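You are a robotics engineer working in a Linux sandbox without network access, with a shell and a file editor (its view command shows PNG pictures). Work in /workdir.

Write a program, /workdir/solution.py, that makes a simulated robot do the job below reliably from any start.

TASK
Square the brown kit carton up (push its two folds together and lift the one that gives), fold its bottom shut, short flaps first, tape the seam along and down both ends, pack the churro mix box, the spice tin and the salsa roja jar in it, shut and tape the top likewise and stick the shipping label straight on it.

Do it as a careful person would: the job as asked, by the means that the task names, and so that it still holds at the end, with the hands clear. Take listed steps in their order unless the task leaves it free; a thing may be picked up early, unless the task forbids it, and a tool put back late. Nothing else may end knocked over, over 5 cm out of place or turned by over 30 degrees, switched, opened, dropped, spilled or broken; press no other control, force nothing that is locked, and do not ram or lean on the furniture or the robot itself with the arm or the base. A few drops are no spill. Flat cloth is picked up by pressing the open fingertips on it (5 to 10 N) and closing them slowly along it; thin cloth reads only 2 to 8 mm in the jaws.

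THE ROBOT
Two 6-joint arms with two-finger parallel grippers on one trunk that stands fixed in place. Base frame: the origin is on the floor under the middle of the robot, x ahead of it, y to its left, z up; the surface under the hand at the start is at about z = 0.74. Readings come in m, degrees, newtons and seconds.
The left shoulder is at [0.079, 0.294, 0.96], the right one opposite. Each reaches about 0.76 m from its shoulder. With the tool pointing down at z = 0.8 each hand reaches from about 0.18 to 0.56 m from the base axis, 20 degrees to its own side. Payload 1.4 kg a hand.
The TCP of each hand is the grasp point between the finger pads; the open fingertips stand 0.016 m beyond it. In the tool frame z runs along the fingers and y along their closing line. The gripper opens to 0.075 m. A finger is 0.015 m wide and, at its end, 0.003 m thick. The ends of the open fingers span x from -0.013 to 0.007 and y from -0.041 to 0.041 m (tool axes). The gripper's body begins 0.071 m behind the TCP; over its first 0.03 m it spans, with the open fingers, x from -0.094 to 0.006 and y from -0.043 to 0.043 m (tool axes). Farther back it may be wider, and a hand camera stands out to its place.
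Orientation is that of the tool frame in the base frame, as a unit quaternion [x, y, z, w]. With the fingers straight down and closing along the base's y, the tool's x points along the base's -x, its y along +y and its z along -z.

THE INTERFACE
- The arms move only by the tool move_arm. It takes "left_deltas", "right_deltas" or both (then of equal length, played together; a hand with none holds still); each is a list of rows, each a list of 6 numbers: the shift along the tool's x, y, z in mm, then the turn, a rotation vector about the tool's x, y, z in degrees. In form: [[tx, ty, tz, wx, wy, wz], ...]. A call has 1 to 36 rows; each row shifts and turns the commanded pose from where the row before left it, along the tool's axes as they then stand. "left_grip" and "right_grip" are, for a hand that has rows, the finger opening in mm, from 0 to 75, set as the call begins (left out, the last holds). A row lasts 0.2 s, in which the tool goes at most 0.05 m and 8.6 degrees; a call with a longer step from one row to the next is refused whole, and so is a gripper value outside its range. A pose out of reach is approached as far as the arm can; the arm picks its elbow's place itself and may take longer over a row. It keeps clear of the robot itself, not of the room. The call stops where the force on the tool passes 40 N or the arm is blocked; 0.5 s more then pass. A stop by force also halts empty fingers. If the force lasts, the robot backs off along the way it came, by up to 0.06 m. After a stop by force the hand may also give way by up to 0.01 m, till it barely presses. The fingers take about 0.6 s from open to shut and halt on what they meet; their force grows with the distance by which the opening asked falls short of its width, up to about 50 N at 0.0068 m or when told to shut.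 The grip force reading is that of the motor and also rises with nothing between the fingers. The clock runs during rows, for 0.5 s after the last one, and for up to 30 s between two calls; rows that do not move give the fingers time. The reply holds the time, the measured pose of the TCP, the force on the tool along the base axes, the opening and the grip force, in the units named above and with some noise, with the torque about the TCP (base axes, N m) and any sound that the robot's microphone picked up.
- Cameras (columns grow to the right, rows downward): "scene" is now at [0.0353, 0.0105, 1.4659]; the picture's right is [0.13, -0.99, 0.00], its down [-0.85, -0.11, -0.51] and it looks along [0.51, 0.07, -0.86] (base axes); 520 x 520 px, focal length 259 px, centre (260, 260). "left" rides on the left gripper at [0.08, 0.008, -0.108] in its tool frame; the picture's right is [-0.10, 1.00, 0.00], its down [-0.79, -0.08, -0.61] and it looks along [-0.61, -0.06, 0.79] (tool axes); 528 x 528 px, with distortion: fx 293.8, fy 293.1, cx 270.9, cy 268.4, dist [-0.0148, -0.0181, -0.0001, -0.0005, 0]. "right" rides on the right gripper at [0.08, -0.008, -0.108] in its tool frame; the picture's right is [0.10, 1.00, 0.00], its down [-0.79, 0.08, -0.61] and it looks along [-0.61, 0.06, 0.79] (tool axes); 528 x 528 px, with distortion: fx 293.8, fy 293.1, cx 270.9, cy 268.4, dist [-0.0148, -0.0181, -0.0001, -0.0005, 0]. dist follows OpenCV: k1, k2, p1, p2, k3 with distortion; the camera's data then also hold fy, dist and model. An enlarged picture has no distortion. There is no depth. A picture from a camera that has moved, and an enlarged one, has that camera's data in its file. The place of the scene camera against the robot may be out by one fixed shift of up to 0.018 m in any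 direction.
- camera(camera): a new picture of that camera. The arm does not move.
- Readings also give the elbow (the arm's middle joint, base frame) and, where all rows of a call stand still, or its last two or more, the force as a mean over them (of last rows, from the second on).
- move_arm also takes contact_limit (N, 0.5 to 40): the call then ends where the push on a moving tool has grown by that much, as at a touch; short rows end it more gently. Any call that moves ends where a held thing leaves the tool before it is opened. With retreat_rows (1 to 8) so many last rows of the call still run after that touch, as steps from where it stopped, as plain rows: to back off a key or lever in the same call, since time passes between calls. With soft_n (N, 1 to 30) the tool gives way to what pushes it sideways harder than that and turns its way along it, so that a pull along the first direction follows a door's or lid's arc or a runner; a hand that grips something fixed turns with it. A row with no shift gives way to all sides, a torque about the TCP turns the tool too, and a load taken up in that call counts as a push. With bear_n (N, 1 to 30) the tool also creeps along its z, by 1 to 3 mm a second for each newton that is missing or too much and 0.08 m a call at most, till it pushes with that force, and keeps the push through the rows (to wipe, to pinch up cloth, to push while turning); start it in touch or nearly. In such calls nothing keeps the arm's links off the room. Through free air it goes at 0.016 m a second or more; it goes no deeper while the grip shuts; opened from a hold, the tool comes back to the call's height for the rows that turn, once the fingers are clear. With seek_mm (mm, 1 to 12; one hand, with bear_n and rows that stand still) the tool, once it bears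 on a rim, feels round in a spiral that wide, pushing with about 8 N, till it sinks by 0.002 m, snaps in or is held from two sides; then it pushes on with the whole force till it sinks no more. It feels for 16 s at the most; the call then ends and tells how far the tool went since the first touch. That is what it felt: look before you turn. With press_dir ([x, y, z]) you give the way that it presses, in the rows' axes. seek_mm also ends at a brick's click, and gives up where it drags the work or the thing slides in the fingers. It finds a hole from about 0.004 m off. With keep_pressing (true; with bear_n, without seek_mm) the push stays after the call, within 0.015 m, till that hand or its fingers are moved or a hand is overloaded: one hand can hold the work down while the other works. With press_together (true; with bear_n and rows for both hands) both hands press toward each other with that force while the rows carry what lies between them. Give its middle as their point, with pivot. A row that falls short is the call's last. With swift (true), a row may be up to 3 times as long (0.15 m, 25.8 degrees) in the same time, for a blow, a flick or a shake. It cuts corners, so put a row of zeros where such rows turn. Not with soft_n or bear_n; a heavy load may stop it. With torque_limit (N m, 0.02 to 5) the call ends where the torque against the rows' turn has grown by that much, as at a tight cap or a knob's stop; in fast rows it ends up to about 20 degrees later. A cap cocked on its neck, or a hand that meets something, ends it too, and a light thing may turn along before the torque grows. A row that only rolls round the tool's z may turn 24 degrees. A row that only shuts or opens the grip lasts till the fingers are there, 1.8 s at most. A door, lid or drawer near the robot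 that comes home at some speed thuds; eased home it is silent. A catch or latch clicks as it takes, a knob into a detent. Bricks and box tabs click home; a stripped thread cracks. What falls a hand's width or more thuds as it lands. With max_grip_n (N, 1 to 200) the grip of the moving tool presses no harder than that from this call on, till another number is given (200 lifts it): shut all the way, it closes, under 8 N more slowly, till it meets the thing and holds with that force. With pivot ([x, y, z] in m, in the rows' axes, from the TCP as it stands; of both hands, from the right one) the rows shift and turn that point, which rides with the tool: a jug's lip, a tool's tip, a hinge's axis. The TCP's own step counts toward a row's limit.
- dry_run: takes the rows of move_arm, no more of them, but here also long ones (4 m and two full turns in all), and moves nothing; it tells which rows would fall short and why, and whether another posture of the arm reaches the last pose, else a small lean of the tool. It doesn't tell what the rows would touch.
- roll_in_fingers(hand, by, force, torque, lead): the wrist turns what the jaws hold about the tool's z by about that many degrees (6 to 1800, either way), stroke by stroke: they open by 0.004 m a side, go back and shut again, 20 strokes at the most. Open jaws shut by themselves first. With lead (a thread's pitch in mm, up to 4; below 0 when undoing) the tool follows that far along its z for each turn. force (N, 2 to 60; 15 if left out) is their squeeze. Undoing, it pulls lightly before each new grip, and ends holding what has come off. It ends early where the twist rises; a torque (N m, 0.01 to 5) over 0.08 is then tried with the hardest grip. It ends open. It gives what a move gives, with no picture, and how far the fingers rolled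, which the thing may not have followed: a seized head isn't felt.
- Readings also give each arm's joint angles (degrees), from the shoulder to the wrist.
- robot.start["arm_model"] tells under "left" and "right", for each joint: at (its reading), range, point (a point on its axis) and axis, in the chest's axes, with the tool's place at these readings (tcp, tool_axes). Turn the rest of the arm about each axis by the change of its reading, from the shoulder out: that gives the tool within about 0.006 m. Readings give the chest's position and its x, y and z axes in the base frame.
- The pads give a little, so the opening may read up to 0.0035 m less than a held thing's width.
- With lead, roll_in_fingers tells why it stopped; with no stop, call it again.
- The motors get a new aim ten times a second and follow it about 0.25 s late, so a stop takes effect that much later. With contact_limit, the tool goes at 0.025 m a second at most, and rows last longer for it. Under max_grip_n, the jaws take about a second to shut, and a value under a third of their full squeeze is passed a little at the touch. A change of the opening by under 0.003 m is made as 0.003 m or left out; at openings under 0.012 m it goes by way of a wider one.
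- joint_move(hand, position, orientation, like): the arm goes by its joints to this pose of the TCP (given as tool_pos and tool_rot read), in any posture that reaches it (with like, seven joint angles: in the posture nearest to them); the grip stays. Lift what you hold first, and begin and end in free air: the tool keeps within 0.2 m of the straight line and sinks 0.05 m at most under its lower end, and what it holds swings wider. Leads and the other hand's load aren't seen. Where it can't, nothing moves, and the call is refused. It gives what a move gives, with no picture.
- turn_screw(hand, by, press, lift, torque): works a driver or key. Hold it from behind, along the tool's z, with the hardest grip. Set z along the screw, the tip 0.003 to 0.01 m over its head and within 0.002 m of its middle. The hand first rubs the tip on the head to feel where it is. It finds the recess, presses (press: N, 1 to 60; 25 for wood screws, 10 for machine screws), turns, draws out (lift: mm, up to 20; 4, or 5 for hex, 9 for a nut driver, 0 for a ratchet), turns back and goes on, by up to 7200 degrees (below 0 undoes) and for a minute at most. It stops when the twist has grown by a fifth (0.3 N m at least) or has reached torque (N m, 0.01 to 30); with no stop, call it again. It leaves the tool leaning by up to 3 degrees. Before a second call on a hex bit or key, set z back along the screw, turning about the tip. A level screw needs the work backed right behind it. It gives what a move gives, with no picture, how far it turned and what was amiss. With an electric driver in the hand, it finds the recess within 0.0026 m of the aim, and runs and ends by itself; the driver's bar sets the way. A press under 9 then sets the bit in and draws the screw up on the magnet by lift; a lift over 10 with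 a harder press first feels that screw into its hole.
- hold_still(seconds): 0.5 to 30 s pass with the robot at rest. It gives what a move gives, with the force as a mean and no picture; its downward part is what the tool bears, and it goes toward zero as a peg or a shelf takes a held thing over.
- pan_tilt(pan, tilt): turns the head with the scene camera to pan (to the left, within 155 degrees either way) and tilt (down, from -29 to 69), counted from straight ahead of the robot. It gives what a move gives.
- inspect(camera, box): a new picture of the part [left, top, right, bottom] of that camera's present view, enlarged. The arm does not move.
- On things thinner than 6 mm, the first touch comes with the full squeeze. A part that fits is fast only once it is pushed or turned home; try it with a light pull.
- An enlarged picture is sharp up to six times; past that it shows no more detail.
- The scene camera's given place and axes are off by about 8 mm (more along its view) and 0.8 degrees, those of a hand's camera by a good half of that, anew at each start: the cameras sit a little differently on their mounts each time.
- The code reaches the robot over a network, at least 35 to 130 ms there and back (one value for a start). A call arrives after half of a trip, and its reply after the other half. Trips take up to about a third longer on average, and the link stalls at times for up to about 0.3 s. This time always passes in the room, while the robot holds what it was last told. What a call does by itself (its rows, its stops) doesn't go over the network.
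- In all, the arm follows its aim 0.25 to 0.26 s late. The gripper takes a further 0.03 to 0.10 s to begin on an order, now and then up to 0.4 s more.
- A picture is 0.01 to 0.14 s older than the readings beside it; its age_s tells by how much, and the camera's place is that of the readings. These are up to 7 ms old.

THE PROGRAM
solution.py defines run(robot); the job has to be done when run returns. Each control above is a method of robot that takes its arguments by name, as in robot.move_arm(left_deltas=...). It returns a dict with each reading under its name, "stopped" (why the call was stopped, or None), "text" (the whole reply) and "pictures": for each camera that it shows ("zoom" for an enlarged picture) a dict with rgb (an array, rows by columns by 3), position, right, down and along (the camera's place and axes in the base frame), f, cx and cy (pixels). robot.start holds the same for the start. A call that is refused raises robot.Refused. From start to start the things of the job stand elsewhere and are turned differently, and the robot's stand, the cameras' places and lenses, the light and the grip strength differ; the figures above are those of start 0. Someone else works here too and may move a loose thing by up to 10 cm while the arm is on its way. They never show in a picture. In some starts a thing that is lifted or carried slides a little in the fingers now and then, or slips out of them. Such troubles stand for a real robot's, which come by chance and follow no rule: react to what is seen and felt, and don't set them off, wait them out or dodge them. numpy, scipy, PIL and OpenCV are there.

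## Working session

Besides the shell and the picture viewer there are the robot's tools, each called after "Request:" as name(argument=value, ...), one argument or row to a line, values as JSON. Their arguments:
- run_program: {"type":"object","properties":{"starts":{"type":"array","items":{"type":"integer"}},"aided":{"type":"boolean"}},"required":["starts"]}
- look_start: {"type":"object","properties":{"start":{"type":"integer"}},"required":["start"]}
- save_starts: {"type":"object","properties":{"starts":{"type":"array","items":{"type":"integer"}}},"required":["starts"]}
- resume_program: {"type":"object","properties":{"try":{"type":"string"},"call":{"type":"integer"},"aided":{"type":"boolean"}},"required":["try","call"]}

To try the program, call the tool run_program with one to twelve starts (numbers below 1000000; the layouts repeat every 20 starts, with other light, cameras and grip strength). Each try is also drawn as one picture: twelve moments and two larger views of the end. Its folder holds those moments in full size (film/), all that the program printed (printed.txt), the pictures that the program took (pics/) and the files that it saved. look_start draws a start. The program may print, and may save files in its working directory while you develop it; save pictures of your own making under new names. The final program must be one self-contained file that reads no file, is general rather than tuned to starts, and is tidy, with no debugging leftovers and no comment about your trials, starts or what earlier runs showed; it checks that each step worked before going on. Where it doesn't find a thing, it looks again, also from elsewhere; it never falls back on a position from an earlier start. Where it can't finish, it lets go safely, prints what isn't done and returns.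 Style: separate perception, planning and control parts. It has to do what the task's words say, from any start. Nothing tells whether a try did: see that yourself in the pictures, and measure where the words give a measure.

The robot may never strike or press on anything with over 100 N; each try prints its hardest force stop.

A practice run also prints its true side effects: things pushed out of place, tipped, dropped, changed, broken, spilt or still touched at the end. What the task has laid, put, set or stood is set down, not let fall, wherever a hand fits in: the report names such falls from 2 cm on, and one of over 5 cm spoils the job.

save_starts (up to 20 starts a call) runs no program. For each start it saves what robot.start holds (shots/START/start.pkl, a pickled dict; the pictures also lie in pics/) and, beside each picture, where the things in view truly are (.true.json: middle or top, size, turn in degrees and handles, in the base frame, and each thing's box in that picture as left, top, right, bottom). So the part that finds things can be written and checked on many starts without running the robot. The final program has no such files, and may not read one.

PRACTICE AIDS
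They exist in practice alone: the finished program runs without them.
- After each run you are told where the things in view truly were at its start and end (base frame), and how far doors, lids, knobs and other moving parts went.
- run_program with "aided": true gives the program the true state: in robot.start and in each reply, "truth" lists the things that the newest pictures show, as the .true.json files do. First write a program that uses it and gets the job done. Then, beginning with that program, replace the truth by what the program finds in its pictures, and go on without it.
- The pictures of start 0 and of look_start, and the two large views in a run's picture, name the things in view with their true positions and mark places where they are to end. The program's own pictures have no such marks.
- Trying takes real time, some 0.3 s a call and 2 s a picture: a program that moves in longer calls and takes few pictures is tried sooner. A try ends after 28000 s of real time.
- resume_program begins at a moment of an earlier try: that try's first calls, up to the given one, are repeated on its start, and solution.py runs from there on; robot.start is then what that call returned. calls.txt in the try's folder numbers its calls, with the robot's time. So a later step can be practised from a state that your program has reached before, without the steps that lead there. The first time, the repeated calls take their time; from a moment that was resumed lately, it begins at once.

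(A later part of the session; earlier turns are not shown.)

```bash
cd /workdir; cat src/58_places.py src/50_room.py; grep -nE "FAIL|DONE|!stopped" runs/063_start5/log.txt | cut -c1-220
```

```text
# ======================================================================================
# Planning: where on the table each part of the job is done
# ======================================================================================

DRIFT = np.array([-.003, .018, -1])  # of the carton's place as it is squared


def plan_with(plan, *arguments, solids, gun):
    """A plan that keeps off the gun if it can."""
    result, score = plan(*arguments, solids + gun)
    return result if score > .1 else plan(*arguments, solids)[0]


def squaring_sweep(carton, styles):
    return Swept([(hand, poses, 0) for hand, poses in squaring_strokes(carton.but(corner=FLAT), styles).items()])


def standing_sweep(lying, goal, solids, gun):
    hand, poses = plan_with(plan_standing, lying, goal, solids=solids, gun=gun)
    return Swept([(hand, poses, LEADING_GAP)], [lying, goal, lying.but(place=goal.place)])


def laying_sweep(start, lying, solids, gun):
    poses, lengthwise, width = plan_with(plan_turning, start, lying, -90, solids=solids, gun=gun)
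    return Swept([(hand, [shifted(T, -SIDE[hand] * off * along) for T, along in zip(poses[hand], lengthwise) for off in (0, .03)],
                   width * (hand == LEFT)) for hand in HANDS], [start, lying])


class Places:
    """The carton's places for each part of the job, and what is swept over before and after the bottom is taped."""

    def __init__(self, flat, table, solids, gun):
        front, self.flat = table[0], flat.place
        self.taping = np.array([max(.445, front + .105), -.14, -88])
        self.labelling = np.array(list(itertools.product({max(x, front + .105) for x in (.38, .41, .445)}, (-.24, -.19, -.14, -.075), (-88, -74))))
        packings = [Carton((x, y, -90), ON_BOTTOM) for y in (-.035, -.06, -.01) for x in {max(x, front + .1) for x in (.4, .37)}]
        self.packing = max(packings, key=lambda carton: 5 * roominess(carton) + carton.place[0] / 100
                           + min(clearance(surface_points(carton.faces()), 0, solids[1:]), .055)).place
        self.folding = [self.taping, self.taping + [-.01, .005, 3], *(np.array([self.packing[0], y, yaw]) for y, yaw in ((-.1, -80), (-.1, -70), (-.16, -75)))]

        def turning_over(place):
            lying = Carton(place, short=90, long=90)
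            scores = plan_turning(lying.but(stance=ON_FLAPS), lying, -90, solids)[1], self.upright(lying, solids)[1]
            return min(*scores, .4) - 3 * lying.off(self.taping)

        shifts = [(0, 0, 0), (0, -.015, -5), (0, .015, -1), (0, -.05, -5), (-.03, -.05, -7), (-.03, -.08, -11), (0, -.085, -9)]
        self.turning = max((np.maximum(self.taping + shift, [front + .1, -1, -180]) for shift in shifts), key=turning_over)

        def ranked(places, obstacles, cost):
            plans = [(score - 1.5 * flat.off(place) - .1 * (flat.off(place) > 0) - cost(place), np.array(place), styles, score)
                     for place, (styles, score) in zip(places, plan_squaring(places, table, obstacles))]
            return sorted(plans, key=lambda plan: -plan[0])

        def unwieldy(place):
            return -1.2 * np.mean([np.clip(self.upright(Carton(place + DRIFT + shift), solids)[1], -2.5, .4) for shift in (0, [-.012, 0, 4])])

        def cramped(place):
            return 22 * max(.443 - place[0] + .0033 * (place[2] + 95), 0) + 4 * max(place[1] + .08, 0)

        grid = itertools.product(np.arange(.37, .51, .03), np.arange(-.26, .02, .03), (-108, -102, -95, -88))
        best = ranked([flat.place, *grid], solids, cramped)[:16]
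        costs = {tuple(plan[1]): unwieldy(plan[1]) for plan in best}
        plans = ranked(list(costs), solids, lambda place: costs[place] + .4) + ranked(list(costs), solids + gun, costs.get)
        rank, self.squaring, styles, self.squaring_score = max(plans, key=lambda plan: plan[0])
        if rank < -5:
            raise Failure("there is no place to square the carton")
        self.early = Swept(cartons=[flat.but(place=place) for place in sliding_way(flat, self.squaring, solids)])
        self.early += squaring_sweep(Carton(self.squaring), styles)
        lying = Carton(self.squaring + DRIFT)
        self.early += standing_sweep(lying, self.upright(lying, solids)[0], solids, gun) + Swept(cartons=[Carton(self.taping, ON_FLAPS)])
        self.late = self.turning_over_sweep(solids, [])

    def upright(self, lying, solids):
        """Where best to stand the lying carton on its far end, and the score for that."""
        others = [(self.packing[0], y, yaw) for y, yaw in ((-.1, -80), (-.04, -78), (-.1, -70), (-.16, -75), (-.05, -68))]
        plans = []
        for place in [self.taping if lying.loose else self.packing, *others]:
            goal = Carton(place, ON_FLAPS if lying.loose else ON_BOTTOM)
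            plans.append((goal, plan_standing(lying, goal, solids)[1] - .15 * bool(plans)))
            if plans[-1][1] > .55:
                break
        return max(plans, key=lambda plan: plan[1])

    def turning_over_sweep(self, solids, gun):
        lying = Carton(self.turning, short=90, long=90)
        return (laying_sweep(lying.but(stance=ON_FLAPS), lying, solids, gun) + standing_sweep(lying, self.upright(lying, solids)[0], solids, gun)
                + Swept(cartons=[Carton(self.packing, ON_BOTTOM)]))


# ======================================================================================
# Planning: clearance and routes
# ======================================================================================

NO_BALLS = np.zeros((0, 4))
PLATFORM = [(pose([.145, 0, .873]), np.array([.005, .43, .02])), (pose([.045, 0, .873]), np.array([.105, .2, .02]))]  # under the shoulders
PEDESTAL = PLATFORM + [(pose([0, 0, .9]), np.array([.06, .06, .6])), (pose([.03, .01, 1.5]), np.array([.09, .12, .09]))]


class Aim:
    """A tool pose, with the force that a point of the tool is to exert there."""

    def __init__(self, T, force=(0, 0, 0), at=fingertip()):
        self.T, self.force, self.at = T, np.array(force, float), at

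    def toward(self, other, t):
        return Aim(between(self.T, other.T, t), self.force * (1 - t) + other.force * t, other.at)


def solid(T, size, middle=(0, 0, 0)):
    """An obstacle: a pose and half sizes."""
    return T @ pose(middle), np.asarray(size) / 2


def sheets(faces):
    """Obstacles for boards with these faces."""
    solids = []
    for a, b, c, d in faces:
        axes = frame(np.cross(b - a, d - a), b - a)
        solids.append(solid(pose((a + c) / 2, axes), [np.linalg.norm(b - a), np.linalg.norm(d - a), BOARD]))
    return solids


UNKNOWN = [solid(pose([.7, -.1, TABLE]), [1.1, 2.2, .16]), solid(pose([.9, -.2, TABLE]), [.5, 1., .62])]


def leaflet_solids(place):
    foot = planar(*place, TABLE) @ pose([0, 0, 0], rot(X, -LEAFLET_LEAN))
    return [solid(foot, [LEAFLET_SIZE[0], .06, LEAFLET_SIZE[1]], [0, .03, LEAFLET_SIZE[1] / 2])]


def thing_solids(name, T):
    if name == GUN:
        return [solid(T, HANDLE), solid(T, [.1, .1, .058], ROLL), solid(T, [.075, .06, .058], [.21, -.02, 0]),
                solid(T, [.07, .05, .01], [.06, .02, -.024])]
    if name == LABEL:
        return [solid(T, LABEL_SIZE + [0, 0, .004])]
    return [solid(T, GOODS[name])]


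def thing_balls(name, T):
    """A thing as balls, in the frame in which it has the pose T."""
    if name == GUN:
        balls = [(x, 0, 0, .017) for x in (-.045, -.015, .015, .045)]
        balls += [(*(ROLL + .03 * heading(a)), .028) for a in range(0, 360, 45)]
        balls += [(*(p + z * Z), .012) for p in (ROLLER, (.215, -.01, 0), (.195, -.02, 0)) for z in (-.017, 0, .017)]
    else:
        size = LABEL_SIZE + .004 if name == LABEL else GOODS[name]
        radius = size.min() / 2
        balls = [(*((size / 2 - radius) * [x, y, 0]), radius) for x in (-1, 0, 1) for y in (-1, 0, 1)]
    balls = np.array(balls)
    return np.c_[apply(T, balls[:, :3]), balls[:, 3]]


def clearance(middles, radii, solids):
    """The least distance between balls (..., n, 3) and obstacles."""
    least = np.full(middles.shape[:-2], 1.)
    for T, half in solids:
        over = np.abs((middles - T[:3, 3]) @ T[:3, :3]) - half
        distance = np.sqrt((np.maximum(over, 0) ** 2).sum(-1)) + np.minimum(over.max(-1), 0)
        least = np.minimum(least, (distance - radii).min(-1))
    return least


def apart(first, second):
    """The least distance between two sets of balls."""
    (a, a_radii), (b, b_radii) = first, second
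    square = (a * a).sum(-1)[..., :, None] + (b * b).sum(-1)[..., None, :] - 2 * a @ np.swapaxes(b, -1, -2)
    return (np.sqrt(np.maximum(square, 0)) - a_radii[:, None] - b_radii).min((-1, -2))


class Room:
    """The obstacles by name."""

    def __init__(self):
        self.solids = {"table": [solid(pose([.7, -.1, TABLE - .058]), [1.1, 2.2, .1])], "robot": PEDESTAL}

    def without(self, *names):
        return [s for name, solids in self.solids.items() if name not in names for s in solids]


def ease(hand, poses, balls, solids):
    """For tool poses (..., 4, 4): the joints' margin and the clearance of the arm."""
    q, margin = inverse(hand, poses)
    clear = np.full(margin.shape, -1.)
    if (margin > 0).any():
        clear[margin > 0] = clearance(*arm_balls(hand, q[margin > 0], balls), solids)
    return margin, clear


def merit(hand, strokes, balls, solids, enough=.02):
    """For strokes (n, steps, 4, 4): positive where all steps are in reach and clear, 1 where they amply are."""
    strokes = np.asarray(strokes)
    result = np.minimum((inverse(hand, strokes)[1].min(-1) - 3) / 12, 1)
    for part in np.array_split(np.flatnonzero(result > 0), 1 + len(result) * strokes.shape[1] // 2000):
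        if len(part):
            result[part] = np.minimum(result[part], ease(hand, strokes[part], balls, solids)[1].min(-1) / enough)
    return result


def joint_line(hand, a, b, step=.02):
    """Joint angles from a to b, so close that no part of the arm jumps farther than the step."""
    travel = np.radians(np.abs(b - a)) @ [.5, .5, .4, .28, .22, .14]
    return np.linspace(a, b, 2 + int(travel / step))


def find_route(hand, start, goal, balls, solids, other, known=(), ample=.025):
    """Joint waypoints from start to goal that keep clear of the obstacles and of the other arm's balls; known ones are tried too."""
    def room(q):
        own = arm_balls(hand, q, balls)
        return np.minimum(clearance(*own, solids), apart(own, other) - .01)

    ends = np.array([start, goal])
    end_room, end_tools = room(ends), forward(hand, ends)

    def passable(q):
        away = np.linalg.norm(forward(hand, q)[:, None, :3, 3] - end_tools[:, :3, 3], axis=-1)
        return room(q) >= np.minimum((end_room - .003 + .15 * away).min(1), ample)

    if passable(joint_line(hand, start, goal)).all():
        return [start, goal]
    random = np.random.default_rng(0)
    near = [shifted(backed(T, back), up * Z) for T in end_tools for back in (0, .05, .1) for up in (0, .05, .11, .2)]
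    q, margin = inverse(hand, np.array(near))
    nodes = np.vstack([ends, q[margin > 1], rest_angles(hand), *known])
    blocked = set()
    for count in (30, 80, 150):
        mixes = start + (goal - start) * random.uniform(-.1, 1.1, (count, 6)) + random.normal(0, 1, (count, 6)) * [15, 20, 20, 25, 20, 20]
        mixes = np.clip(mixes, LIMITS[:, 0] + 3, LIMITS[:, 1] - 3)
        mixes = mixes[np.abs(inverse(hand, forward(hand, mixes))[0] - mixes).max(1) < .1]
        nodes = np.vstack([nodes, mixes[passable(mixes)]])
        cost = np.linalg.norm((nodes[:, None] - nodes) * [1.5, 1.5, 1.2, .8, .7, .5], axis=-1) + 15
        queue, done = [(cost[0, 1], 0., [0])], set()
        for _ in range(400):
            if not queue:
                break
            _, length, path = heapq.heappop(queue)
            last, leg = path[-1], tuple(path[-2:])
            if last in done or leg in blocked:
                continue
            if len(leg) == 2 and not passable(joint_line(hand, *nodes[list(leg)])).all():
                blocked.add(leg)
                continue
            if last == 1:
                return list(nodes[path])
            done.add(last)
            for k in set(range(len(nodes))) - done:
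                heapq.heappush(queue, (length + cost[last, k] + cost[k, 1] * (k != 1), length + cost[last, k], path + [k]))
    if ample > .02:
        return find_route(hand, start, goal, balls, solids, other, known, .012)
    raise Failure(f"no clear way for the {hand} arm")


def rest_pose(hand):
    """Where a hand waits, out of the way and of the cameras' sight."""
    out = heading(55 * SIDE[hand])
    return pose([.06, .3 * SIDE[hand], 1.03] + .27 * out, frame(-Z + .15 * out, -out))


def rest_angles(hand):
    return inverse(hand, rest_pose(hand))[0]
6:[19 18s] DONE 0 finding the things
8:  !stopped move_arm stopped in row 8 (left hand): the held thing left the tool; the commanded pose is now the measured one
9:[26 62s] FAIL put/travel/drive/halt stopped in row 8 (left hand): the held thing left the tool; the commanded pose is now the measured one
20:[75 145s] DONE 1 squaring the carton
24:[87 173s] DONE 2 standing it bottom up
60:[230 417s] DONE 3 shutting and taping its bottom
65:[247 454s] DONE 4 turning it over
69:[262 478s] DONE 5 packing the churro mix box
73:[277 502s] DONE 6 packing the spice tin
77:[291 527s] DONE 7 packing the salsa roja jar
90:[349 626s] FAIL whole/seal/shut_long_flaps/expect_carton the carton is not where it was
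95:[366 654s] FAIL whole/seal/shut_long_flaps/expect_carton the carton is not where it was
116:[431 749s] FAIL whole/seal/tape/planned there is no way to hold the carton against the roller
129:[467 811s] FAIL lay/roll/wrapd/bear the roller has run off the carton
130:[475 827s] FAIL recover/let_go/put/travel the right hand does not arrive
131:[478 830s] FAIL recover/let_go/put/travel the right hand does not arrive
132:[481 833s] FAIL recover/let_go/put/travel the right hand does not arrive
143:[484 836s] FAIL whole/let_go/put/travel the right hand does not arrive
```

```bash
cd /workdir; sed -n 76,150p runs/063_start5/log.txt | cut -c1-260; W=220 ./tt 063 5 338 368
```

```text
[286 518s]  see pack/expect_carton 0.59 on its sh [465 -14 -89] c89 [0 0 0 0] err [-2 -3 1] c89 [1 1 -0 -2]
[291 527s] DONE 7 packing the salsa roja jar
[295 542s]  see lead/expect_carton 0.59 on its sh [465 -15 -89] c89 [0 0 0 0] err [-2 -4 1] c89 [1 1 -0 -2]
[301 550s]  see shift/lead 0.57 on its sh [462 -98 -80] c89 [0 0 0 0] err [-4 -2 -1] c89 [1 1 -1 -2]
[303 553s]  see crease/expect_carton 0.40 on its sh [461 -97 -80] c88 [0 0 0 0] err [-4 -2 -1] c89 [1 1 -1 -2]
[310 566s]  see fold_short_flaps/crease 0.66 on its sh [460 -95 -81] c89 [27 0 0 0] err [-3 -1 -1] c89 [1 1 -1 26]
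[312 569s]  see crease/expect_carton 0.63 on its sh [460 -95 -81] c88 [27 0 0 0] err [-3 -1 -1] c89 [1 1 -1 26]
[319 581s]  see fold_short_flaps/crease 0.61 on its sh [462 -92 -82] c89 [27 27 0 0] err [-3 -1 0] c89 [1 28 -1 26]
[322 586s]  see overbend_short_flaps/expect_carton 0.47 on its sh [458 -92 -84] c87 [27 27 0 0] err [-7 -1 -2] c89 [1 28 -1 26]
[335 605s]  see fold_short_flaps/overbend_short_flaps 0.32 on its sh [463 -92 -82] c89 [90 90 0 0] err [-2 -1 0] c89 [1 85 -1 93]
[337 608s]  see fold_short_flaps/overbend_short_flaps 0.56 on its sh [462 -93 -82] c89 [90 90 0 0] err [-3 -2 0] c89 [1 85 -1 93]
[340 613s]  see lead/expect_carton 0.57 on its sh [462 -93 -82] c89 [90 90 0 0] err [-3 -2 0] c89 [1 85 -1 93]
[346 620s]  see shift/lead 0.55 on its sh [468 -139 -87] c89 [90 90 0 0] err [-3 -2 0] c89 [1 85 -1 93]
[349 626s]  see shut_long_flaps/expect_carton 0.59 on its sh [481 -129 -95] c88 [90 90 0 0] err [-5 -1 -1] c89 [-2 85 -1 93]
[349 626s] FAIL whole/seal/shut_long_flaps/expect_carton the carton is not where it was
[354 632s]  see whole/recover 0.57 on its sh [481 -129 -95] c88 [90 90 0 0] err [-5 -1 -1] c89 [-2 85 -1 93]
[357 641s]  see lead/expect_carton 0.66 on its sh [481 -129 -95] c88 [90 90 0 0] err [-6 -1 -1] c89 [-2 85 -1 93]
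[363 648s]  see shift/lead 0.52 on its sh [464 -139 -88] c89 [90 90 0 0] err [-3 -3 0] c89 [-2 85 -1 93]
[366 654s]  see shut_long_flaps/expect_carton 0.59 on its sh [475 -131 -95] c88 [90 90 0 0] err [-6 -1 -1] c89 [-1 85 -1 92]
[366 654s] FAIL whole/seal/shut_long_flaps/expect_carton the carton is not where it was
[371 661s]  see whole/recover 0.59 on its sh [475 -131 -95] c89 [90 90 0 0] err [-5 -1 -1] c89 [-1 85 -1 92]
[373 671s]  see shut_long_flaps/expect_carton 0.62 on its sh [475 -131 -95] c88 [90 90 0 0] err [-6 -1 -1] c89 [-1 85 -1 92]
[396 698s]  see seal/measure_for_taping 0.38 on its sh [470 -131 -97] c88 [90 90 90 90] err [-7 -1 -1] c89 [90 91 90 92]
[398 701s]  see seal/measure_for_taping 0.21 on its sh [472 -129 -96] c89 [90 90 90 90] err [-5 1 0] c89 [90 91 90 92]
[401 705s]  see seal/measure_for_taping 0.31 on its sh [472 -136 -96] c89 [90 90 90 90] err [-4 -6 0] c89 [90 91 90 92]
[403 706s]  see seal/measure_for_taping 0.32 on its sh [472 -135 -95] c89 [90 90 90 90] err [-4 -5 1] c89 [90 91 90 92]
[405 710s]  confirm tape  True [478 -590 46] [-8 -6 -0]
[410 719s] sight [] 0  at [97 -7 49] true [94 -13 53] box[7 1 1] F [0 1 -0] e [-0 -8 -5]
[412 721s] bear [-98 100 2] 8  at [96 -8 16] true [94 -12 11] box[7 1 1] F [-1 2 -3] e [-4 -9 3]
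[414 723s] bear [-98 100 2] 0  at [97 -0 16] true [97 -3 11] box[7 1 1] F [0 0 -3] e [-4 -9 4]
[417 727s] bear [-185 112 2] -0 RIP at [126 2 -44] true [127 -1 -47] box[7 1 1] F [-3 1 -1] e [-5 -9 4]
[419 729s] bear [-185 112] 3  at [125 2 -44] true [128 -1 -48] box[7 1 1] F [-6 -0 -0] e [-1 -9 4]
[420 730s] bear [-145 112 6] 1 RIP at [126 -0 -8] true [128 -2 -13] box[7 1 1] F [-7 1 -0] e [-1 -9 4]
[422 734s] bear [-98 100 2] -1  at [100 1 16] true [99 -3 12] box[7 1 1] F [-1 2 -4] e [-1 -9 3]
[424 736s] bear [-98 100] 2 RIP at [101 -2 16] true [98 -3 12] box[7 1 1] F [-1 2 -8] e [-1 -9 4]
[425 737s] bear [-60 95 6] -0 RIP at [67 -1 16] true [65 -3 11] box[7 1 1] F [-1 3 -9] e [-1 -9 4]
[426 738s] bear [-20 92 6] -1 RIP at [11 -3 16] true [9 -7 11] box[7 1 1] F [-1 1 -7] e [-1 -9 4]
[429 745s] bear [18 68 6] -2 RIP at [-24 2 16] true [-24 -1 11] box[7 1 1] F [-0 -1 -6] e [-2 -9 1]
[430 747s] bear [55 40 6] 1 RIP at [-54 -0 16] true [-48 -7 12] box[7 1 1] F [-1 -0 -6] e [-1 -9 0]
[431 749s] bear [92 6 6] 3 RIP at [-91 2 16] true [-86 -8 10] box[7 1 1] F [-1 -0 -6] e [3 -9 2]
[431 749s] FAIL whole/seal/tape/planned there is no way to hold the carton against the roller
[434]  text: heard: snap
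[440 772s]  confirm tape  True [477 -590 46] [-7 -6 0]
[442 774s]  see whole/recover 0.71 on its sh [471 -131 -95] c90 [90 90 90 90] err [-5 -1 1] c89 [90 91 90 92]
[445 782s]  see turn/expect_carton 0.75 on its sh [471 -130 -95] c89 [90 90 90 90] err [-5 0 1] c89 [90 91 90 92]
[449 787s]  see shift/turn 0.87 on its sh [469 -134 -91] c89 [90 90 90 90] err [-6 1 -1] c89 [90 91 90 92]
[450 787s]  see seal/measure_for_taping 0.81 on its sh [470 -135 -91] c89 [90 90 90 90] err [-5 0 -1] c89 [90 91 90 92]
[453 791s]  see seal/measure_for_taping 0.68 on its sh [472 -141 -89] c90 [90 90 90 90] err [-3 -6 1] c89 [90 91 90 92]
[455 794s]  confirm tape  True [476 -590 46] [-8 -6 -0]
[460 804s] sight [] 0  at [22 -4 44] true [23 94 61] box[3 6 -1] F [0 -0 1] e [0 0 0]
[462 806s] bear [-20 92 2] 14  at [26 -12 16] true [28 87 16] box[3 6 -1] F [-0 2 -2] e [0 0 14]
[464 807s] bear [-20 92 2] 8  at [25 -5 15] true [23 95 14] box[3 6 -1] F [-0 0 -2] e [-0 0 21]
[466 810s] bear [-20 92] 14  at [27 -10 14] true [21 99 -2] box[-4 6 -4] F [0 -1 -4] e [0 0 35]
[467 811s] FAIL lay/roll/wrapd/bear the roller has run off the carton
[475 827s] FAIL recover/let_go/put/travel the right hand does not arrive
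[478 830s] FAIL recover/let_go/put/travel the right hand does not arrive
[481 833s] FAIL recover/let_go/put/travel the right hand does not arrive
Traceback (most recent call last):
  File "/workdir/lib/core.py", line 2558, in let_go
    self.put(hand, self.poses[load.name])
    ~~~~~~~~^^^^^^^^^^^^^^^^^^^^^^^^^^^^^
  File "/workdir/lib/core.py", line 2484, in put
    rig.travel({hand: shifted(at, (.04 if load.name == GUN else .02) * Z)})
    ~~~~~~~~~~^^^^^^^^^^^^^^^^^^^^^^^^^^^^^^^^^^^^^^^^^^^^^^^^^^^^^^^^^^^^^
  File "/workdir/lib/core.py", line 2207, in travel
    raise Failure(f"the {hand} hand does not arrive")
core.Failure: the right hand does not arrive
[484 836s] FAIL whole/let_go/put/travel the right hand does not arrive
Traceback (most recent call last):
  File "/workdir/lib/harness.py", line 182, in whole
    b.let_go()
    ~~~~~~~~^^
  File "/workdir/lib/core.py", line 2558, in let_go
    self.put(hand, self.poses[load.name])
    ~~~~~~~~^^^^^^^^^^^^^^^^^^^^^^^^^^^^^
338 lead/travel/grip R lag[-0 0 0] F[1 1 -1] w70 | [541 -80 792] -82 90 c89 [1 85 -1 93]  
339 lead/travel/drive R lag[-0 -1 1] F[3 -6 -2] w70 | [541 -80 792] -82 90 c89 [1 85 -1 93]  
341 grip_flap/drive R lag[-1 0 3] F[0 0 1] w70 | [541 -80 792] -82 90 c89 [1 85 -1 93]  
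342 lead/grip_flap/grip R lag[-0 1 1] F[1 -0 1] w3 | [539 -80 792] -82 90 c89 [1 85 -2 93]  
343 lead/drive R lag[-1 1 0] F[0 -4 -0] w3 | [548 -133 792] -87 90 c89 [1 85 -2 93]  
344 shift/lead/grip R lag[-0 0 0] F[-1 0 -0] w70 | [548 -133 792] -87 90 c89 [1 85 -1 93]  
345 lead/drive R lag[-1 0 -2] F[1 -0 -2] w70 | [548 -133 792] -87 90 c89 [1 85 -1 93]  
347 slf/travel/grip L lag[-2 2 1] F[-0 0 -0] w60 R lag[-0 0 0] F[-0 -1 -1] w0 | [548 -133 792] -87 90 c89 [1 85 -1 93]  
348 slf/travel/drive L lag[-3 -3 2] F[-4 -5 -1] w60 R lag[-2 -1 1] F[0 0 -1] w0 | [563 -134 792] -94 90 c89 [-2 85 -1 93]  
350 relax/drive L lag[-1 -1 -2] F[3 3 1] w60 R lag[-1 -1 0] F[0 -2 -1] w0 | [563 -134 792] -94 90 c89 [-2 85 -1 93]  
351 back_off/drive L lag[-1 -1 1] F[-2 -4 -2] w60 | [563 -134 792] -94 90 c89 [-2 85 -1 93]  
352 back_off/drive R lag[-2 -0 1] F[1 -9 -2] w0 | [563 -134 792] -94 90 c89 [-2 85 -1 93]  
353 rest/travel/drive L lag[-4 3 -0] F[-3 2 2] w60 R lag[-1 2 0] F[-0 0 0] w0 | [563 -134 792] -94 90 c89 [-2 85 -1 93]  
355 lead/travel/grip R lag[-1 2 0] F[0 -0 1] w70 | [563 -134 792] -94 90 c89 [-2 85 -1 93]  
356 lead/travel/drive R lag[-1 -2 2] F[0 0 1] w70 | [563 -134 792] -94 90 c89 [-2 85 -1 93]  
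358 grip_flap/drive R lag[-1 0 2] F[-2 3 1] w70 | [563 -134 792] -94 90 c89 [-2 85 -1 93]  
359 lead/grip_flap/grip R lag[-2 2 1] F[-0 1 0] w3 | [560 -133 792] -94 90 c89 [-2 85 -2 93]  
360 lead/drive R lag[-3 -2 1] F[1 -4 0] w3 | [544 -134 792] -88 90 c89 [-2 85 -1 93]  
361 shift/lead/grip R lag[-1 -1 0] F[-1 1 0] w70 | [544 -134 792] -88 90 c89 [-2 85 -1 93]  
362 lead/drive R lag[-1 -1 -2] F[2 -5 -2] w70 | [544 -134 792] -88 90 c89 [-2 85 -1 93]  
364 slf/travel/grip R lag[-1 -1 0] F[1 -0 0] w0 | [544 -134 792] -88 90 c89 [-2 85 -1 93]  
365 slf/travel/drive L lag[-1 1 2] F[-3 -4 -2] w60 R lag[-3 -3 2] F[0 -0 1] w0 | [557 -135 792] -94 90 c89 [-1 85 -1 92]  
367 relax/drive L lag[-0 0 0] F[-1 1 0] w60 R lag[-1 -1 1] F[0 4 0] w0 | [557 -135 792] -94 90 c89 [-1 85 -1 92]  
368 back_off/drive L lag[-1 0 3] F[1 0 1] w60 | [557 -135 792] -94 90 c89 [-1 85 -1 92]  
```

```bash
cd /workdir; cat lib/harness.py | sed -n 1,200p; sed -n 1,140p src/10_arm.py
```

```text
"""dev harness: logging, checkpoints for resume"""
import os,re,sys,time,pickle,contextlib,traceback,glob
import numpy as np, cv2
from core import *
np.set_printoptions(precision=3,suppress=True,linewidth=200)
class Spy:
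    def __init__(s,robot,n=0): s.r=robot;s.start=robot.start;s.Refused=robot.Refused;s.n=n;s.truth={};s.clock=0;s.see(robot.start)
    seen={}
    def odd(s,l):
        k=re.sub(r'[-\d.]+','',l)[:40];s.seen[k]=s.seen.get(k,0)+1
        if s.seen[k]<=2 or 'heard' in l: print(f'[{s.n}]  text:',l[:150])
    def see(s,rep):
        s.clock=rep.get('clock',s.clock)
        t=rep.get('truth') or []
        if isinstance(t,dict): t=t.get('things',[])
        for x in t: s.truth[x['name']]=x
    def __getattr__(s,name):
        f=getattr(s.r,name)
        def call(**k):
            try: rep=f(**k)
            finally: s.n+=1
            s.see(rep)
            if rep.get('stopped'):
                print('  !stopped',name,rep['stopped'])
                with open('stops.txt','a') as g: print(s.n,name,{a:(np.round(b,1).tolist() if isinstance(b,list) else b) for a,b in k.items()},'\n',rep['text'],file=g)
            if name=='dry_run' and 'other arm' in rep['text']: print(f'[{s.n}]  crowded',[f.name for f in traceback.extract_stack()][-5:-3],re.findall(r'row \d+: [^;)]*',rep['text'])[:1])
            elif name in('move_arm','joint_move','hold_still'):
                for l in rep['text'].splitlines():
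                    if 'heard' in l and 'rip' not in l or not re.match(r'\s*(left|right|clock|chest|head|heard|pic|scene|truth|stopped|time|$)',l,re.I): s.odd(l)
            return rep
        return call
SPY=None;DRY=False
def start_no():
    m=re.search(r'start(\d+)',os.getcwd());return int(m.group(1)) if m else -1
def say(*a): print(f'[{SPY.n} {SPY.clock:.0f}s]',*a)
def save(job,tag):
    r=job.rig.robot;job.rig.robot=None
    pickle.dump((job,SPY.n,SPY.truth),open(f'ck_{tag}.pkl','wb'));job.rig.robot=r
def load(path):
    job,SPY.n,SPY.truth=pickle.load(open(path,'rb'));job.rig.robot=SPY
    if not hasattr(job.rig,'routes'): job.rig.routes={h:[] for h in HANDS}
    if not hasattr(job,'taped'): job.taped=0;job.labelled=False;job.rig.shares=dict.fromkeys(HANDS,1.)
    if DRY:
        m=SPY.r;m.job=job;Bench.belief=lambda b:b.carton and b.carton.faces();rig=job.rig;m.T={h:rig.tool(h) for h in HANDS};m.th.update(job.poses);m.w=dict(rig.widths)
        for h,l in rig.loads.items(): m.held[h]=l and (l.name,l.T)
        rig.calibration=Calibration();rig.commanded=dict(m.T);rig.read(m.reply());rig.scene=m.start['pictures']['scene']
    elif 'left_tool_pos' in SPY.start: job.rig.read(SPY.start)
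    return job
def snap(job,p,r=.2,tag=''):
    v=job.rig.view('scene',CORNERS*r*[1,1,.5]+p);cv2.imwrite(f'snap_{SPY.n:03d}{tag}.png',v.rgb[...,::-1]);return v
def tr(name,*keys):
    t=SPY.truth.get(name)
    return t and [t.get(k) for k in keys or ('centre','yaw','tilt')]
def flaps(end):
    return [SPY.truth.get(f'brown kit carton {w} {end} flap',{}).get('now') for w in WALLS]
def corner():
    for k,t in SPY.truth.items():
        if 'left wall' in k: return t['now']
        if 'back wall' in k: return 180-t['now']
def main(robot,body):
    global SPY
    SPY=Spy(robot)
    with open('log.txt','w',buffering=1) as f, contextlib.redirect_stdout(f):
        try: body(SPY)
        except Exception: traceback.print_exc(limit=-4,file=f)
        say('end')
TRACE=None
def n0(v): return '['+' '.join('%.0f'%x if x is not None else '-' for x in v)+']'
def trace(job):
    """logs every move to trace.txt"""
    global TRACE,JOB
    JOB=job;keep_views()
    TRACE=open('trace.txt','a',buffering=1);send=Rig.send
    def logged(rig,commands,*a,**k):
        names=[f.name for f in traceback.extract_stack()[:-1] if f.name not in('send','logged','main','run','<module>')][-3:]
        before=dict(rig.commanded)
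        try: send(rig,commands,*a,**k)
        except Stopped as e:
            if not DRY and 'left the tool' not in str(e):
                pickle.dump((before,commands,rig.reply|{'pictures':0}),open(f'stop_{SPY.n}.pkl','wb'));rig.view('scene')
                for h in commands: rig.view(h)
            raise
        finally:
            G=job.carton.ground[:3,:3] if job.carton else np.eye(3);t=''
            for h in [h for h in HANDS if h in commands or rig.aims[h].force.any()]:
                A=rig.aims[h];t+=f" {h[0].upper()}{'' if rig.shares[h]==1 else '*%.2f'%rig.shares[h]} lag{n0((apply(rig.tool(h),A.at)-apply(A.T,A.at))@G*1e3)} F{n0(np.array(rig.reply[h+'_contact_force'])@G)} w{rig.widths[h]*1e3:.0f}"
            c=tr('brown kit carton');end='top' if job.carton and job.carton.stance==ON_BOTTOM else 'bottom'
            snd=' '.join(re.findall(r'[^.\n]*(?:heard|ound:|microphone)[^.\n]*',rig.reply['text']))
            if c: t+=f" | {n0(np.array(c[0])*1e3)} {c[1]:.0f} {c[2]} c{corner() or 0:.0f} {n0(flaps(end))}"
            print(f"{SPY.n} {SPY.clock:.0f}s {'/'.join(names)}{t} {snd} {rig.reply['stopped'] or ''}",file=TRACE)
            if 'lay_label' in names and LEFT in commands and not DRY and 'shift' not in names and 'rest' not in names:
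                print('   label',tr('shipping label','centre','yaw','tilt'),'tip',n0(apply(rig.tool(LEFT),fingertip())*1e3),file=TRACE)
                rig.view(LEFT);rig.view('scene',apply(rig.tool(LEFT),CORNERS*.1))
    Rig.send=logged
def hsnap(job,hand,tag='h'): cv2.imwrite(f'snap_{SPY.n+1:03d}{tag}.png',job.rig.view(hand).rgb[...,::-1])
def true_carton(job):
    t=tr('brown kit carton')
    if not t: return job.carton
    c=job.carton;yaw=c.place[2]+wrap(t[1]-c.place[2],180);p=np.array(t[0])[:2]
    n=heading(yaw+90)[:2];p=p+.077*n*np.sign((c.place[:2]-p)@n);return c.but(place=(p[0],p[1],yaw))
def true_gun(job):
    """corrects the load pose by the truth (gun not flat)"""
    rig=job.rig;g=SPY.truth['red tape gun'];T=rig.tool(RIGHT)@rig.loads[RIGHT].T;h,c=apply(inv(T),[g['handles'][0],g['centre']])
    a=unit([.094,.017,0]);b=unit(c-h);ax=np.cross(a,b);D=pose(h,turn(np.degrees(ax)));say('gun error',n0(h*1e3),n0(np.degrees(ax)));rig.loads[RIGHT].T=rig.loads[RIGHT].T@D
def look_at(hand,target,facing,solids,other,dist=(.45,.65)):
    r=np.random.default_rng(0);S=unit(r.normal(0,1,(20000,3)));S=S[(S@facing<-.25)&(S[:,2]<-.1)&(S[:,0]<.35)]
    P=np.array([placed(frame(s,unit(r.normal(0,1,3)))@frame(unit([-.7,0,.79]),X).T,EYE,target-r.uniform(*dist)*s) for s in S]);m=merit(hand,P[:,None],hand_balls(OPEN),solids,.03);P,S=P[m>.5],S[m>.5]
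    d=apart(arm_balls(hand,inverse(hand,P)[0],hand_balls(OPEN)),other);k=np.argmax(np.minimum(d,.05)*20-.5*np.abs(S@facing+.65));say('look',S[k],d[k]);return P[k]
def hzoom(job,hand,p,r):
    rig=job.rig
    if not hasattr(rig,'hv') or hand not in rig.hv: rig.hv={hand:rig.view(hand)}
    v=rig.hv[hand];v.readings=dict(rig.readings);v.T=rig.calibration.camera_pose(v);uv=v.project(np.array([p]))[0];d=np.linalg.norm(p-v.T[:3,3]);k=int(293*r/d);uv=np.clip(uv,k,527-k)
    pic=rig.robot.inspect(camera=hand,box=[int(uv[0]-k),int(uv[1]-k),int(uv[0]+k),int(uv[1]+k)])['pictures']['zoom'];cv2.imwrite(f'snap_{SPY.n:03d}h.png',pic['rgb'][...,::-1])
def watch(job):
    """logs the roller's steps"""
    for name in ('bear','sight'):
        def wrapd(r,*a,f=getattr(Roller,name),name=name,**k):
            out=f(r,*a,**k);rig=r.rig;c=r.carton;G=rig.tool(RIGHT)@rig.loads[RIGHT].T;g=SPY.truth.get('red tape gun');t=''
            if g:
                tc=true_carton(job);h,m=np.array(g['handles'][0]),np.array(g['centre']);d=m-apply(G,[.094,.017,0]);t=n0(apply(inv(tc.lid),apply(G,ROLLER)+d+(d-(h-G[:3,3]))*1.4)*1e3)+' box'+n0((tc.place-c.place)*[1e3,1e3,1])
            say(name,n0(np.multiply(a,[1e3,1,1][:len(a)])),'%.0f'%(1e3*(out or 0)),'RIP'*rig.heard('rip'),'at',n0(apply(inv(c.lid),apply(G,ROLLER)+r.error(G))*1e3),'true',t,'F',n0(rig.exerted(RIGHT)@c.lid[:3,:3]),'e',n0(r.error(G)@c.lid[:3,:3]*1e3));return out
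        setattr(Roller,name,wrapd)
def ends(job):
    rig=job.rig;c=job.carton
    for h in HANDS:
        rig.travel({h:look_at(h,apply(c.lid,[-END*SIDE[h],0,-.02]),-SIDE[h]*c.lid[:3,0],job.room.without(),rig.body(OTHER[h]),(.25,.4))},{h:OPEN});hsnap(job,h,h[0]);job.rest(h)
    snap(job,c.lid[:3,3])

def keep_views():
    """saves each view with its pose and the truth, for offline vision work"""
    view=Rig.view
    def logged(rig,*a,**k):
        v=view(rig,*a,**k)
        if not DRY: pickle.dump((dict(camera=v.camera,T=v.T,K=v.K,dist=v.dist,mount=v.mount,readings=v.readings,clear=v.clear.astype(bool),png=cv2.imencode('.png',v.rgb)[1]),SPY.truth,
            [f.name for f in traceback.extract_stack()[:-1]][-4:],JOB and (JOB.carton,JOB.poses)),open(f'view_{SPY.n:03d}.pkl','wb'))
        return v
    Rig.view=logged
JOB=None
def get_view(path):
    d,truth,names,state=pickle.load(open(path,'rb'));K=d['K']
    v=View(d['camera'],dict(rgb=cv2.imdecode(d['png'],1),f=K[0,0],fy=K[1,1],cx=K[0,2],cy=K[1,2],dist=d['dist']),d['T'])
    v.clear=d['clear'].astype(np.float32);v.mount=d['mount'];v.readings=d['readings'];v.truth=truth;v.names=names;v.state=state;return v

TN={BOX:BOX,TIN:TIN,JAR:JAR,GUN:'red tape gun',LABEL:'shipping label'}
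def true_place(job):
    """true place of the carton in the program's convention, and its tilt"""
    t=tr('brown kit carton')
    if not t: return None
    if t[0][2]<.76: return np.array([*t[0][:2],t[1]])
    if job.carton.stance==LYING: return np.array([*t[0][:2],job.carton.place[2]+wrap(t[1]-job.carton.place[2],180)])
    return true_carton(job).place
def spy_on(job):
    """logs failures, sightings and picks"""
    def wrap_(cls,name,after):
        f=getattr(cls,name)
        def g(s,*a,**k):
            out=f(s,*a,**k);after(s,out,*a);return out
        setattr(cls,name,g)
    def sighted(b,out,*a):
        c,fit=out;t=true_place(b);who=[f.name for f in traceback.extract_stack()[:-2] if f.name not in('g','attempt','see_carton','main','body','run','<module>','h')][-2:]
        say(' see','/'.join(who),'%.2f'%fit,c.stance[:9],n0(c.place*[1e3,1e3,1]),'c%.0f'%c.corner,n0([*c.short,*c.long]),'err',t is not None and n0((c.place-t)*[1e3,1e3,1]),'c%.0f'%(corner() or 0),n0(flaps('top' if c.stance==ON_BOTTOM else 'bottom')))
    def confirmed(b,out,name,*a):
        t=SPY.truth.get(TN[name]);p=place_of(b.poses[name]) if name in b.poses else np.zeros(3)
        say(' confirm',name[:5],out,n0(p*[1e3,1e3,1]),t and n0([*((p[:2]-(t['handles'][0] if name==GUN else t['centre'])[:2])*1e3),wrap(p[2]-t['yaw'],180)*(name!=JAR)]))
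    wrap_(Job,'label_on_carton',lambda b,o:say(' label at',o is not None and n0(o*[1e3,1e3,1]),tr('shipping label','centre','yaw','tilt')));wrap_(Bench,'sight_carton',sighted);wrap_(Bench,'confirm',confirmed);wrap_(Bench,'find',lambda b,o,n,*a:confirmed(b,'found',n))
    init=Failure.__init__
    def failed(e,*a):
        init(e,*a);who=[f.name for f in traceback.extract_stack()[:-1] if f.name not in('g','attempt','main','body','run','<module>','send','logged')][-4:]
        if who[-1]!='find_route': say('FAIL','/'.join(who),str(a[0])[:110])
    Failure.__init__=failed
def whole(robot,resume=None,first=0,last=99):
    Bench.belief=lambda b:b.carton and b.carton.faces()
    b=load(resume) if resume else Job(robot)
    trace(b);watch(b);spy_on(b)
    if DRY: robot.r.job=b
    try:
        for k,step in list(enumerate(b.steps()))[first:last]:
            b.attempt(*step[1:]);say('DONE',k,step[0]);save(b,str(k))
            if k in(3,8,9) and not DRY: snap(b,b.carton.lid[:3,3],.16)
    except Failure: traceback.print_exc(limit=-3,file=sys.stdout)
    if last==99:
        b.let_go()
        if GUN in b.homes: b.return_gun()
        b.let_go()
        if b.carton.stance==ON_BOTTOM and not DRY: ends(b)
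    return b


# ======================================================================================
# The arms: kinematics and shape
# ======================================================================================

HANDS = LEFT, RIGHT = "left", "right"
SIDE = {LEFT: 1, RIGHT: -1}
OTHER = {LEFT: RIGHT, RIGHT: LEFT}
LIMITS = np.array([[-148, 173], [-88, 118], [2, 175], [-88, 88], [2, 178], [-118, 118.]])
STIFFNESS = np.array([80, 80, 80, 10, 10, 10.])  # of the joints, N m / rad
UPPER_ARM, FOREARM, FOREARM_RISE, WRIST, HAND, HAND_OFFSET = .264, .245, .06, .074, .1663, .044
OPEN = .075


def chain(hand, q):
    """Tool pose, joint places and joint axes for joint angles of shape (..., 6)."""
    s = SIDE[hand]
    q1, q2, q3, q4, q5, q6 = np.moveaxis(np.radians(q), -1, 0)[..., None]
    out = np.cos(q1) * X - s * np.sin(q1) * Y
    across = np.cos(q1) * Y + s * np.sin(q1) * X
    base = np.array([.06, .3 * s, .96]) + 0 * out
    shoulder = base + .02 * out
    elbow = shoulder + UPPER_ARM * (np.sin(q2) * out + np.cos(q2) * Z)
    c, d = np.sin(q2 + q3), -np.cos(q2 + q3)
    cuff = elbow + FOREARM * (c * out - d * Z) + FOREARM_RISE * (d * out + c * Z)
    c, d = np.sin(q2 + q3 + q4), -np.cos(q2 + q3 + q4)
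    ahead, under = c * out - d * Z, -d * out - c * Z
    wrist = cuff + WRIST * ahead
    z = ahead * np.sin(q5) - s * across * np.cos(q5)
    x = under * np.cos(q6) - s * np.cross(z, under) * np.sin(q6)
    T = np.zeros(out.shape[:-1] + (4, 4))
    T[..., :3, :] = np.stack([x, np.cross(z, x), z, wrist + HAND * z + HAND_OFFSET * x], -1)
    T[..., 3, 3] = 1
    places = np.stack([base, shoulder, elbow, cuff, wrist, wrist], -2)
    axes = np.stack([-s * Z + 0 * out, across, across, across, -s * under, -s * z], -2)
    return T, places, axes


def forward(hand, q):
    return chain(hand, q)[0]


def inverse(hand, T):
    """Joint angles for tool poses (..., 4, 4) and their margin to the limits (negative: out of reach)."""
    s = SIDE[hand]
    T = np.asarray(T)
    x, z = T[..., :3, 0], T[..., :3, 2]
    w = T[..., :3, 3] - HAND * z - HAND_OFFSET * x - [.06, .3 * s, .96]
    out = unit(w * [1, 1, 0])
    across = np.cross(Z, out)
    pitch = np.arctan2(-z[..., 2], (z * out).sum(-1))
    pitch = np.where(pitch < -1.75, pitch + 2 * np.pi, pitch)
    r = (w * out).sum(-1) - .02 - WRIST * np.cos(pitch)
    h = w[..., 2] + WRIST * np.sin(pitch)
    a, b, d = UPPER_ARM, np.hypot(FOREARM, FOREARM_RISE), np.hypot(r, h)
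    bend = np.arccos(np.clip((d * d - a * a - b * b) / (2 * a * b), -1, 1))
    q2 = np.arctan2(r, h) - np.arctan2(b * np.sin(bend), a + b * np.cos(bend))
    q3 = bend + np.arctan2(FOREARM_RISE, FOREARM)
    under = -np.sin(pitch)[..., None] * out - np.cos(pitch)[..., None] * Z
    q = np.degrees(np.stack([
        -s * np.arctan2(out[..., 1], out[..., 0]), q2, q3, pitch - q2 - q3 + np.pi / 2,
        np.pi / 2 + s * np.arcsin(np.clip((z * across).sum(-1), -1, 1)),
        -s * np.arctan2((x * np.cross(z, under)).sum(-1), (x * under).sum(-1))], -1))
    margin = np.minimum(q - LIMITS[:, 0], LIMITS[:, 1] - q).min(-1)
    return q, np.minimum(margin, np.degrees(bend) - 12 - 1000 * np.maximum(d - a - b, 0))


def reaching(hand, T):
    """The joint angles for a pose that is in reach or nearly so."""
    q = np.clip(inverse(hand, T)[0], *LIMITS.T)
    if (np.array(gap(forward(hand, q), T)) > [.025, 12]).any():
        raise Failure(f"a pose is out of the {hand} arm's reach")
    return q


def raised(hand, T, height):
    """The pose lifted by the height, or by as much of it as the arm can."""
    poses = np.array([shifted(T, up * Z) for up in np.linspace(height, 0, 5)])
    return poses[np.minimum(inverse(hand, poses)[1], 0).argmax()]


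def jacobian(hand, q, local):
    """How a point of the tool moves with the joints (..., 3, 6), per radian."""
    T, places, axes = chain(hand, q)
    return np.swapaxes(np.cross(axes, apply_all(T, local)[..., None, :] - places), -1, -2)


def give(hand, q, local, force):
    """The angles by which the soft joints yield when a point of the tool exerts a force."""
    return np.degrees((jacobian(hand, q, local) * np.asarray(force)[..., None]).sum(-2) / STIFFNESS)


def straining(hand, q, local, force):
    """The give for as much of a force as the arm can exert without counting as blocked, and that share of the force."""
    yielding = give(hand, q, local, force)
    A, B = forward(hand, q), forward(hand, q + yielding)
    distance = np.linalg.norm(A[..., :3, 3] - B[..., :3, 3], axis=-1)
    angle = np.degrees(np.arccos(np.clip(((A * B)[..., :3, :3].sum((-1, -2)) - 1) / 2, -1, 1)))
    excess = np.max([distance / .135, angle / 24, (distance - .0027 * np.linalg.norm(force, axis=-1)) / .07], 0)
    share = 1 / np.maximum(excess, 1)
    return share[..., None] * yielding, share


def compliance(hand, q, local):
    """How far a point of the tool gives way to a force (3 x 3, m / N)."""
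    J = jacobian(hand, q, local)
    return J / STIFFNESS @ J.T


def fingertip(width=0., finger=0):
    """The end of one finger (1 or -1), or the middle between both (0), in the tool frame."""
    return np.array([-.002, finger * (width / 2 + .0015), .016])


def finger_edges(width):
    """Points along the edges of both fingers, in the tool frame."""
    return np.array([(x, f * (width / 2 + y), .016 - back) for back in np.arange(0, .066, .002) for f in (-1, 1)
                     for x in (.005, -.008 - 1.3 * back) for y in (0, .003 + .3 * back)])


def hand_balls(width):
    """The hand as balls (x, y, z, radius) in the tool frame."""
    slices = [(.013, .003, (.002, -.005)), (.002, .005, (0, -.01, -.021)),
              (-.012, .007, (-.002, -.014, -.026, -.037)), (-.028, .0105, (-.005, -.022, -.039, -.055)),
              (-.048, .015, (-.01, -.033, -.056, -.079))]
    balls = [(x, f * (width / 2 + r - .001), z, r) for z, r, xs in slices for x in xs for f in (-1, 1)]
    balls += [(x, y, -.085, .021) for x in (-.075, -.044, -.013) for y in (-.024, .024)]
    balls += [(x, 0, -.064, .016) for x in (-.078, -.044, -.01)] + [(-.044, 0, z, .035) for z in (-.12, -.145, -.17)]
    return np.array(balls + [(.08, 0, -.115, .019)] + [(x, 0, -.12, .011) for x in (.01, .031, .052)])


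def arm_balls(hand, q, tool_balls):
    """Middles (..., n, 3) and radii (n) of the balls of an arm and of what rides on its tool."""
    T, places, axes = chain(hand, q)
    riding = np.einsum("...ij,nj->...ni", T[..., :3, :3], tool_balls[:, :3]) + T[..., None, :3, 3]
    links = [(1, t) for t in (0, .25, .5, .75)] + [(2, t) for t in (0, .2, .4, .6, .8)] + [(3, 0), (3, .5)]
    fixed = np.stack([places[..., k, :] * (1 - t) + places[..., k + 1, :] * t for k, t in links], -2)
    motor = np.stack([places[..., 4, :] + SIDE[hand] * out * axes[..., 4, :] for out in (.04, .072)], -2)
    return np.concatenate([riding, fixed, motor], -2), np.r_[tool_balls[:, 3], [.05] * 9, .042, .04, .038, .038]
```

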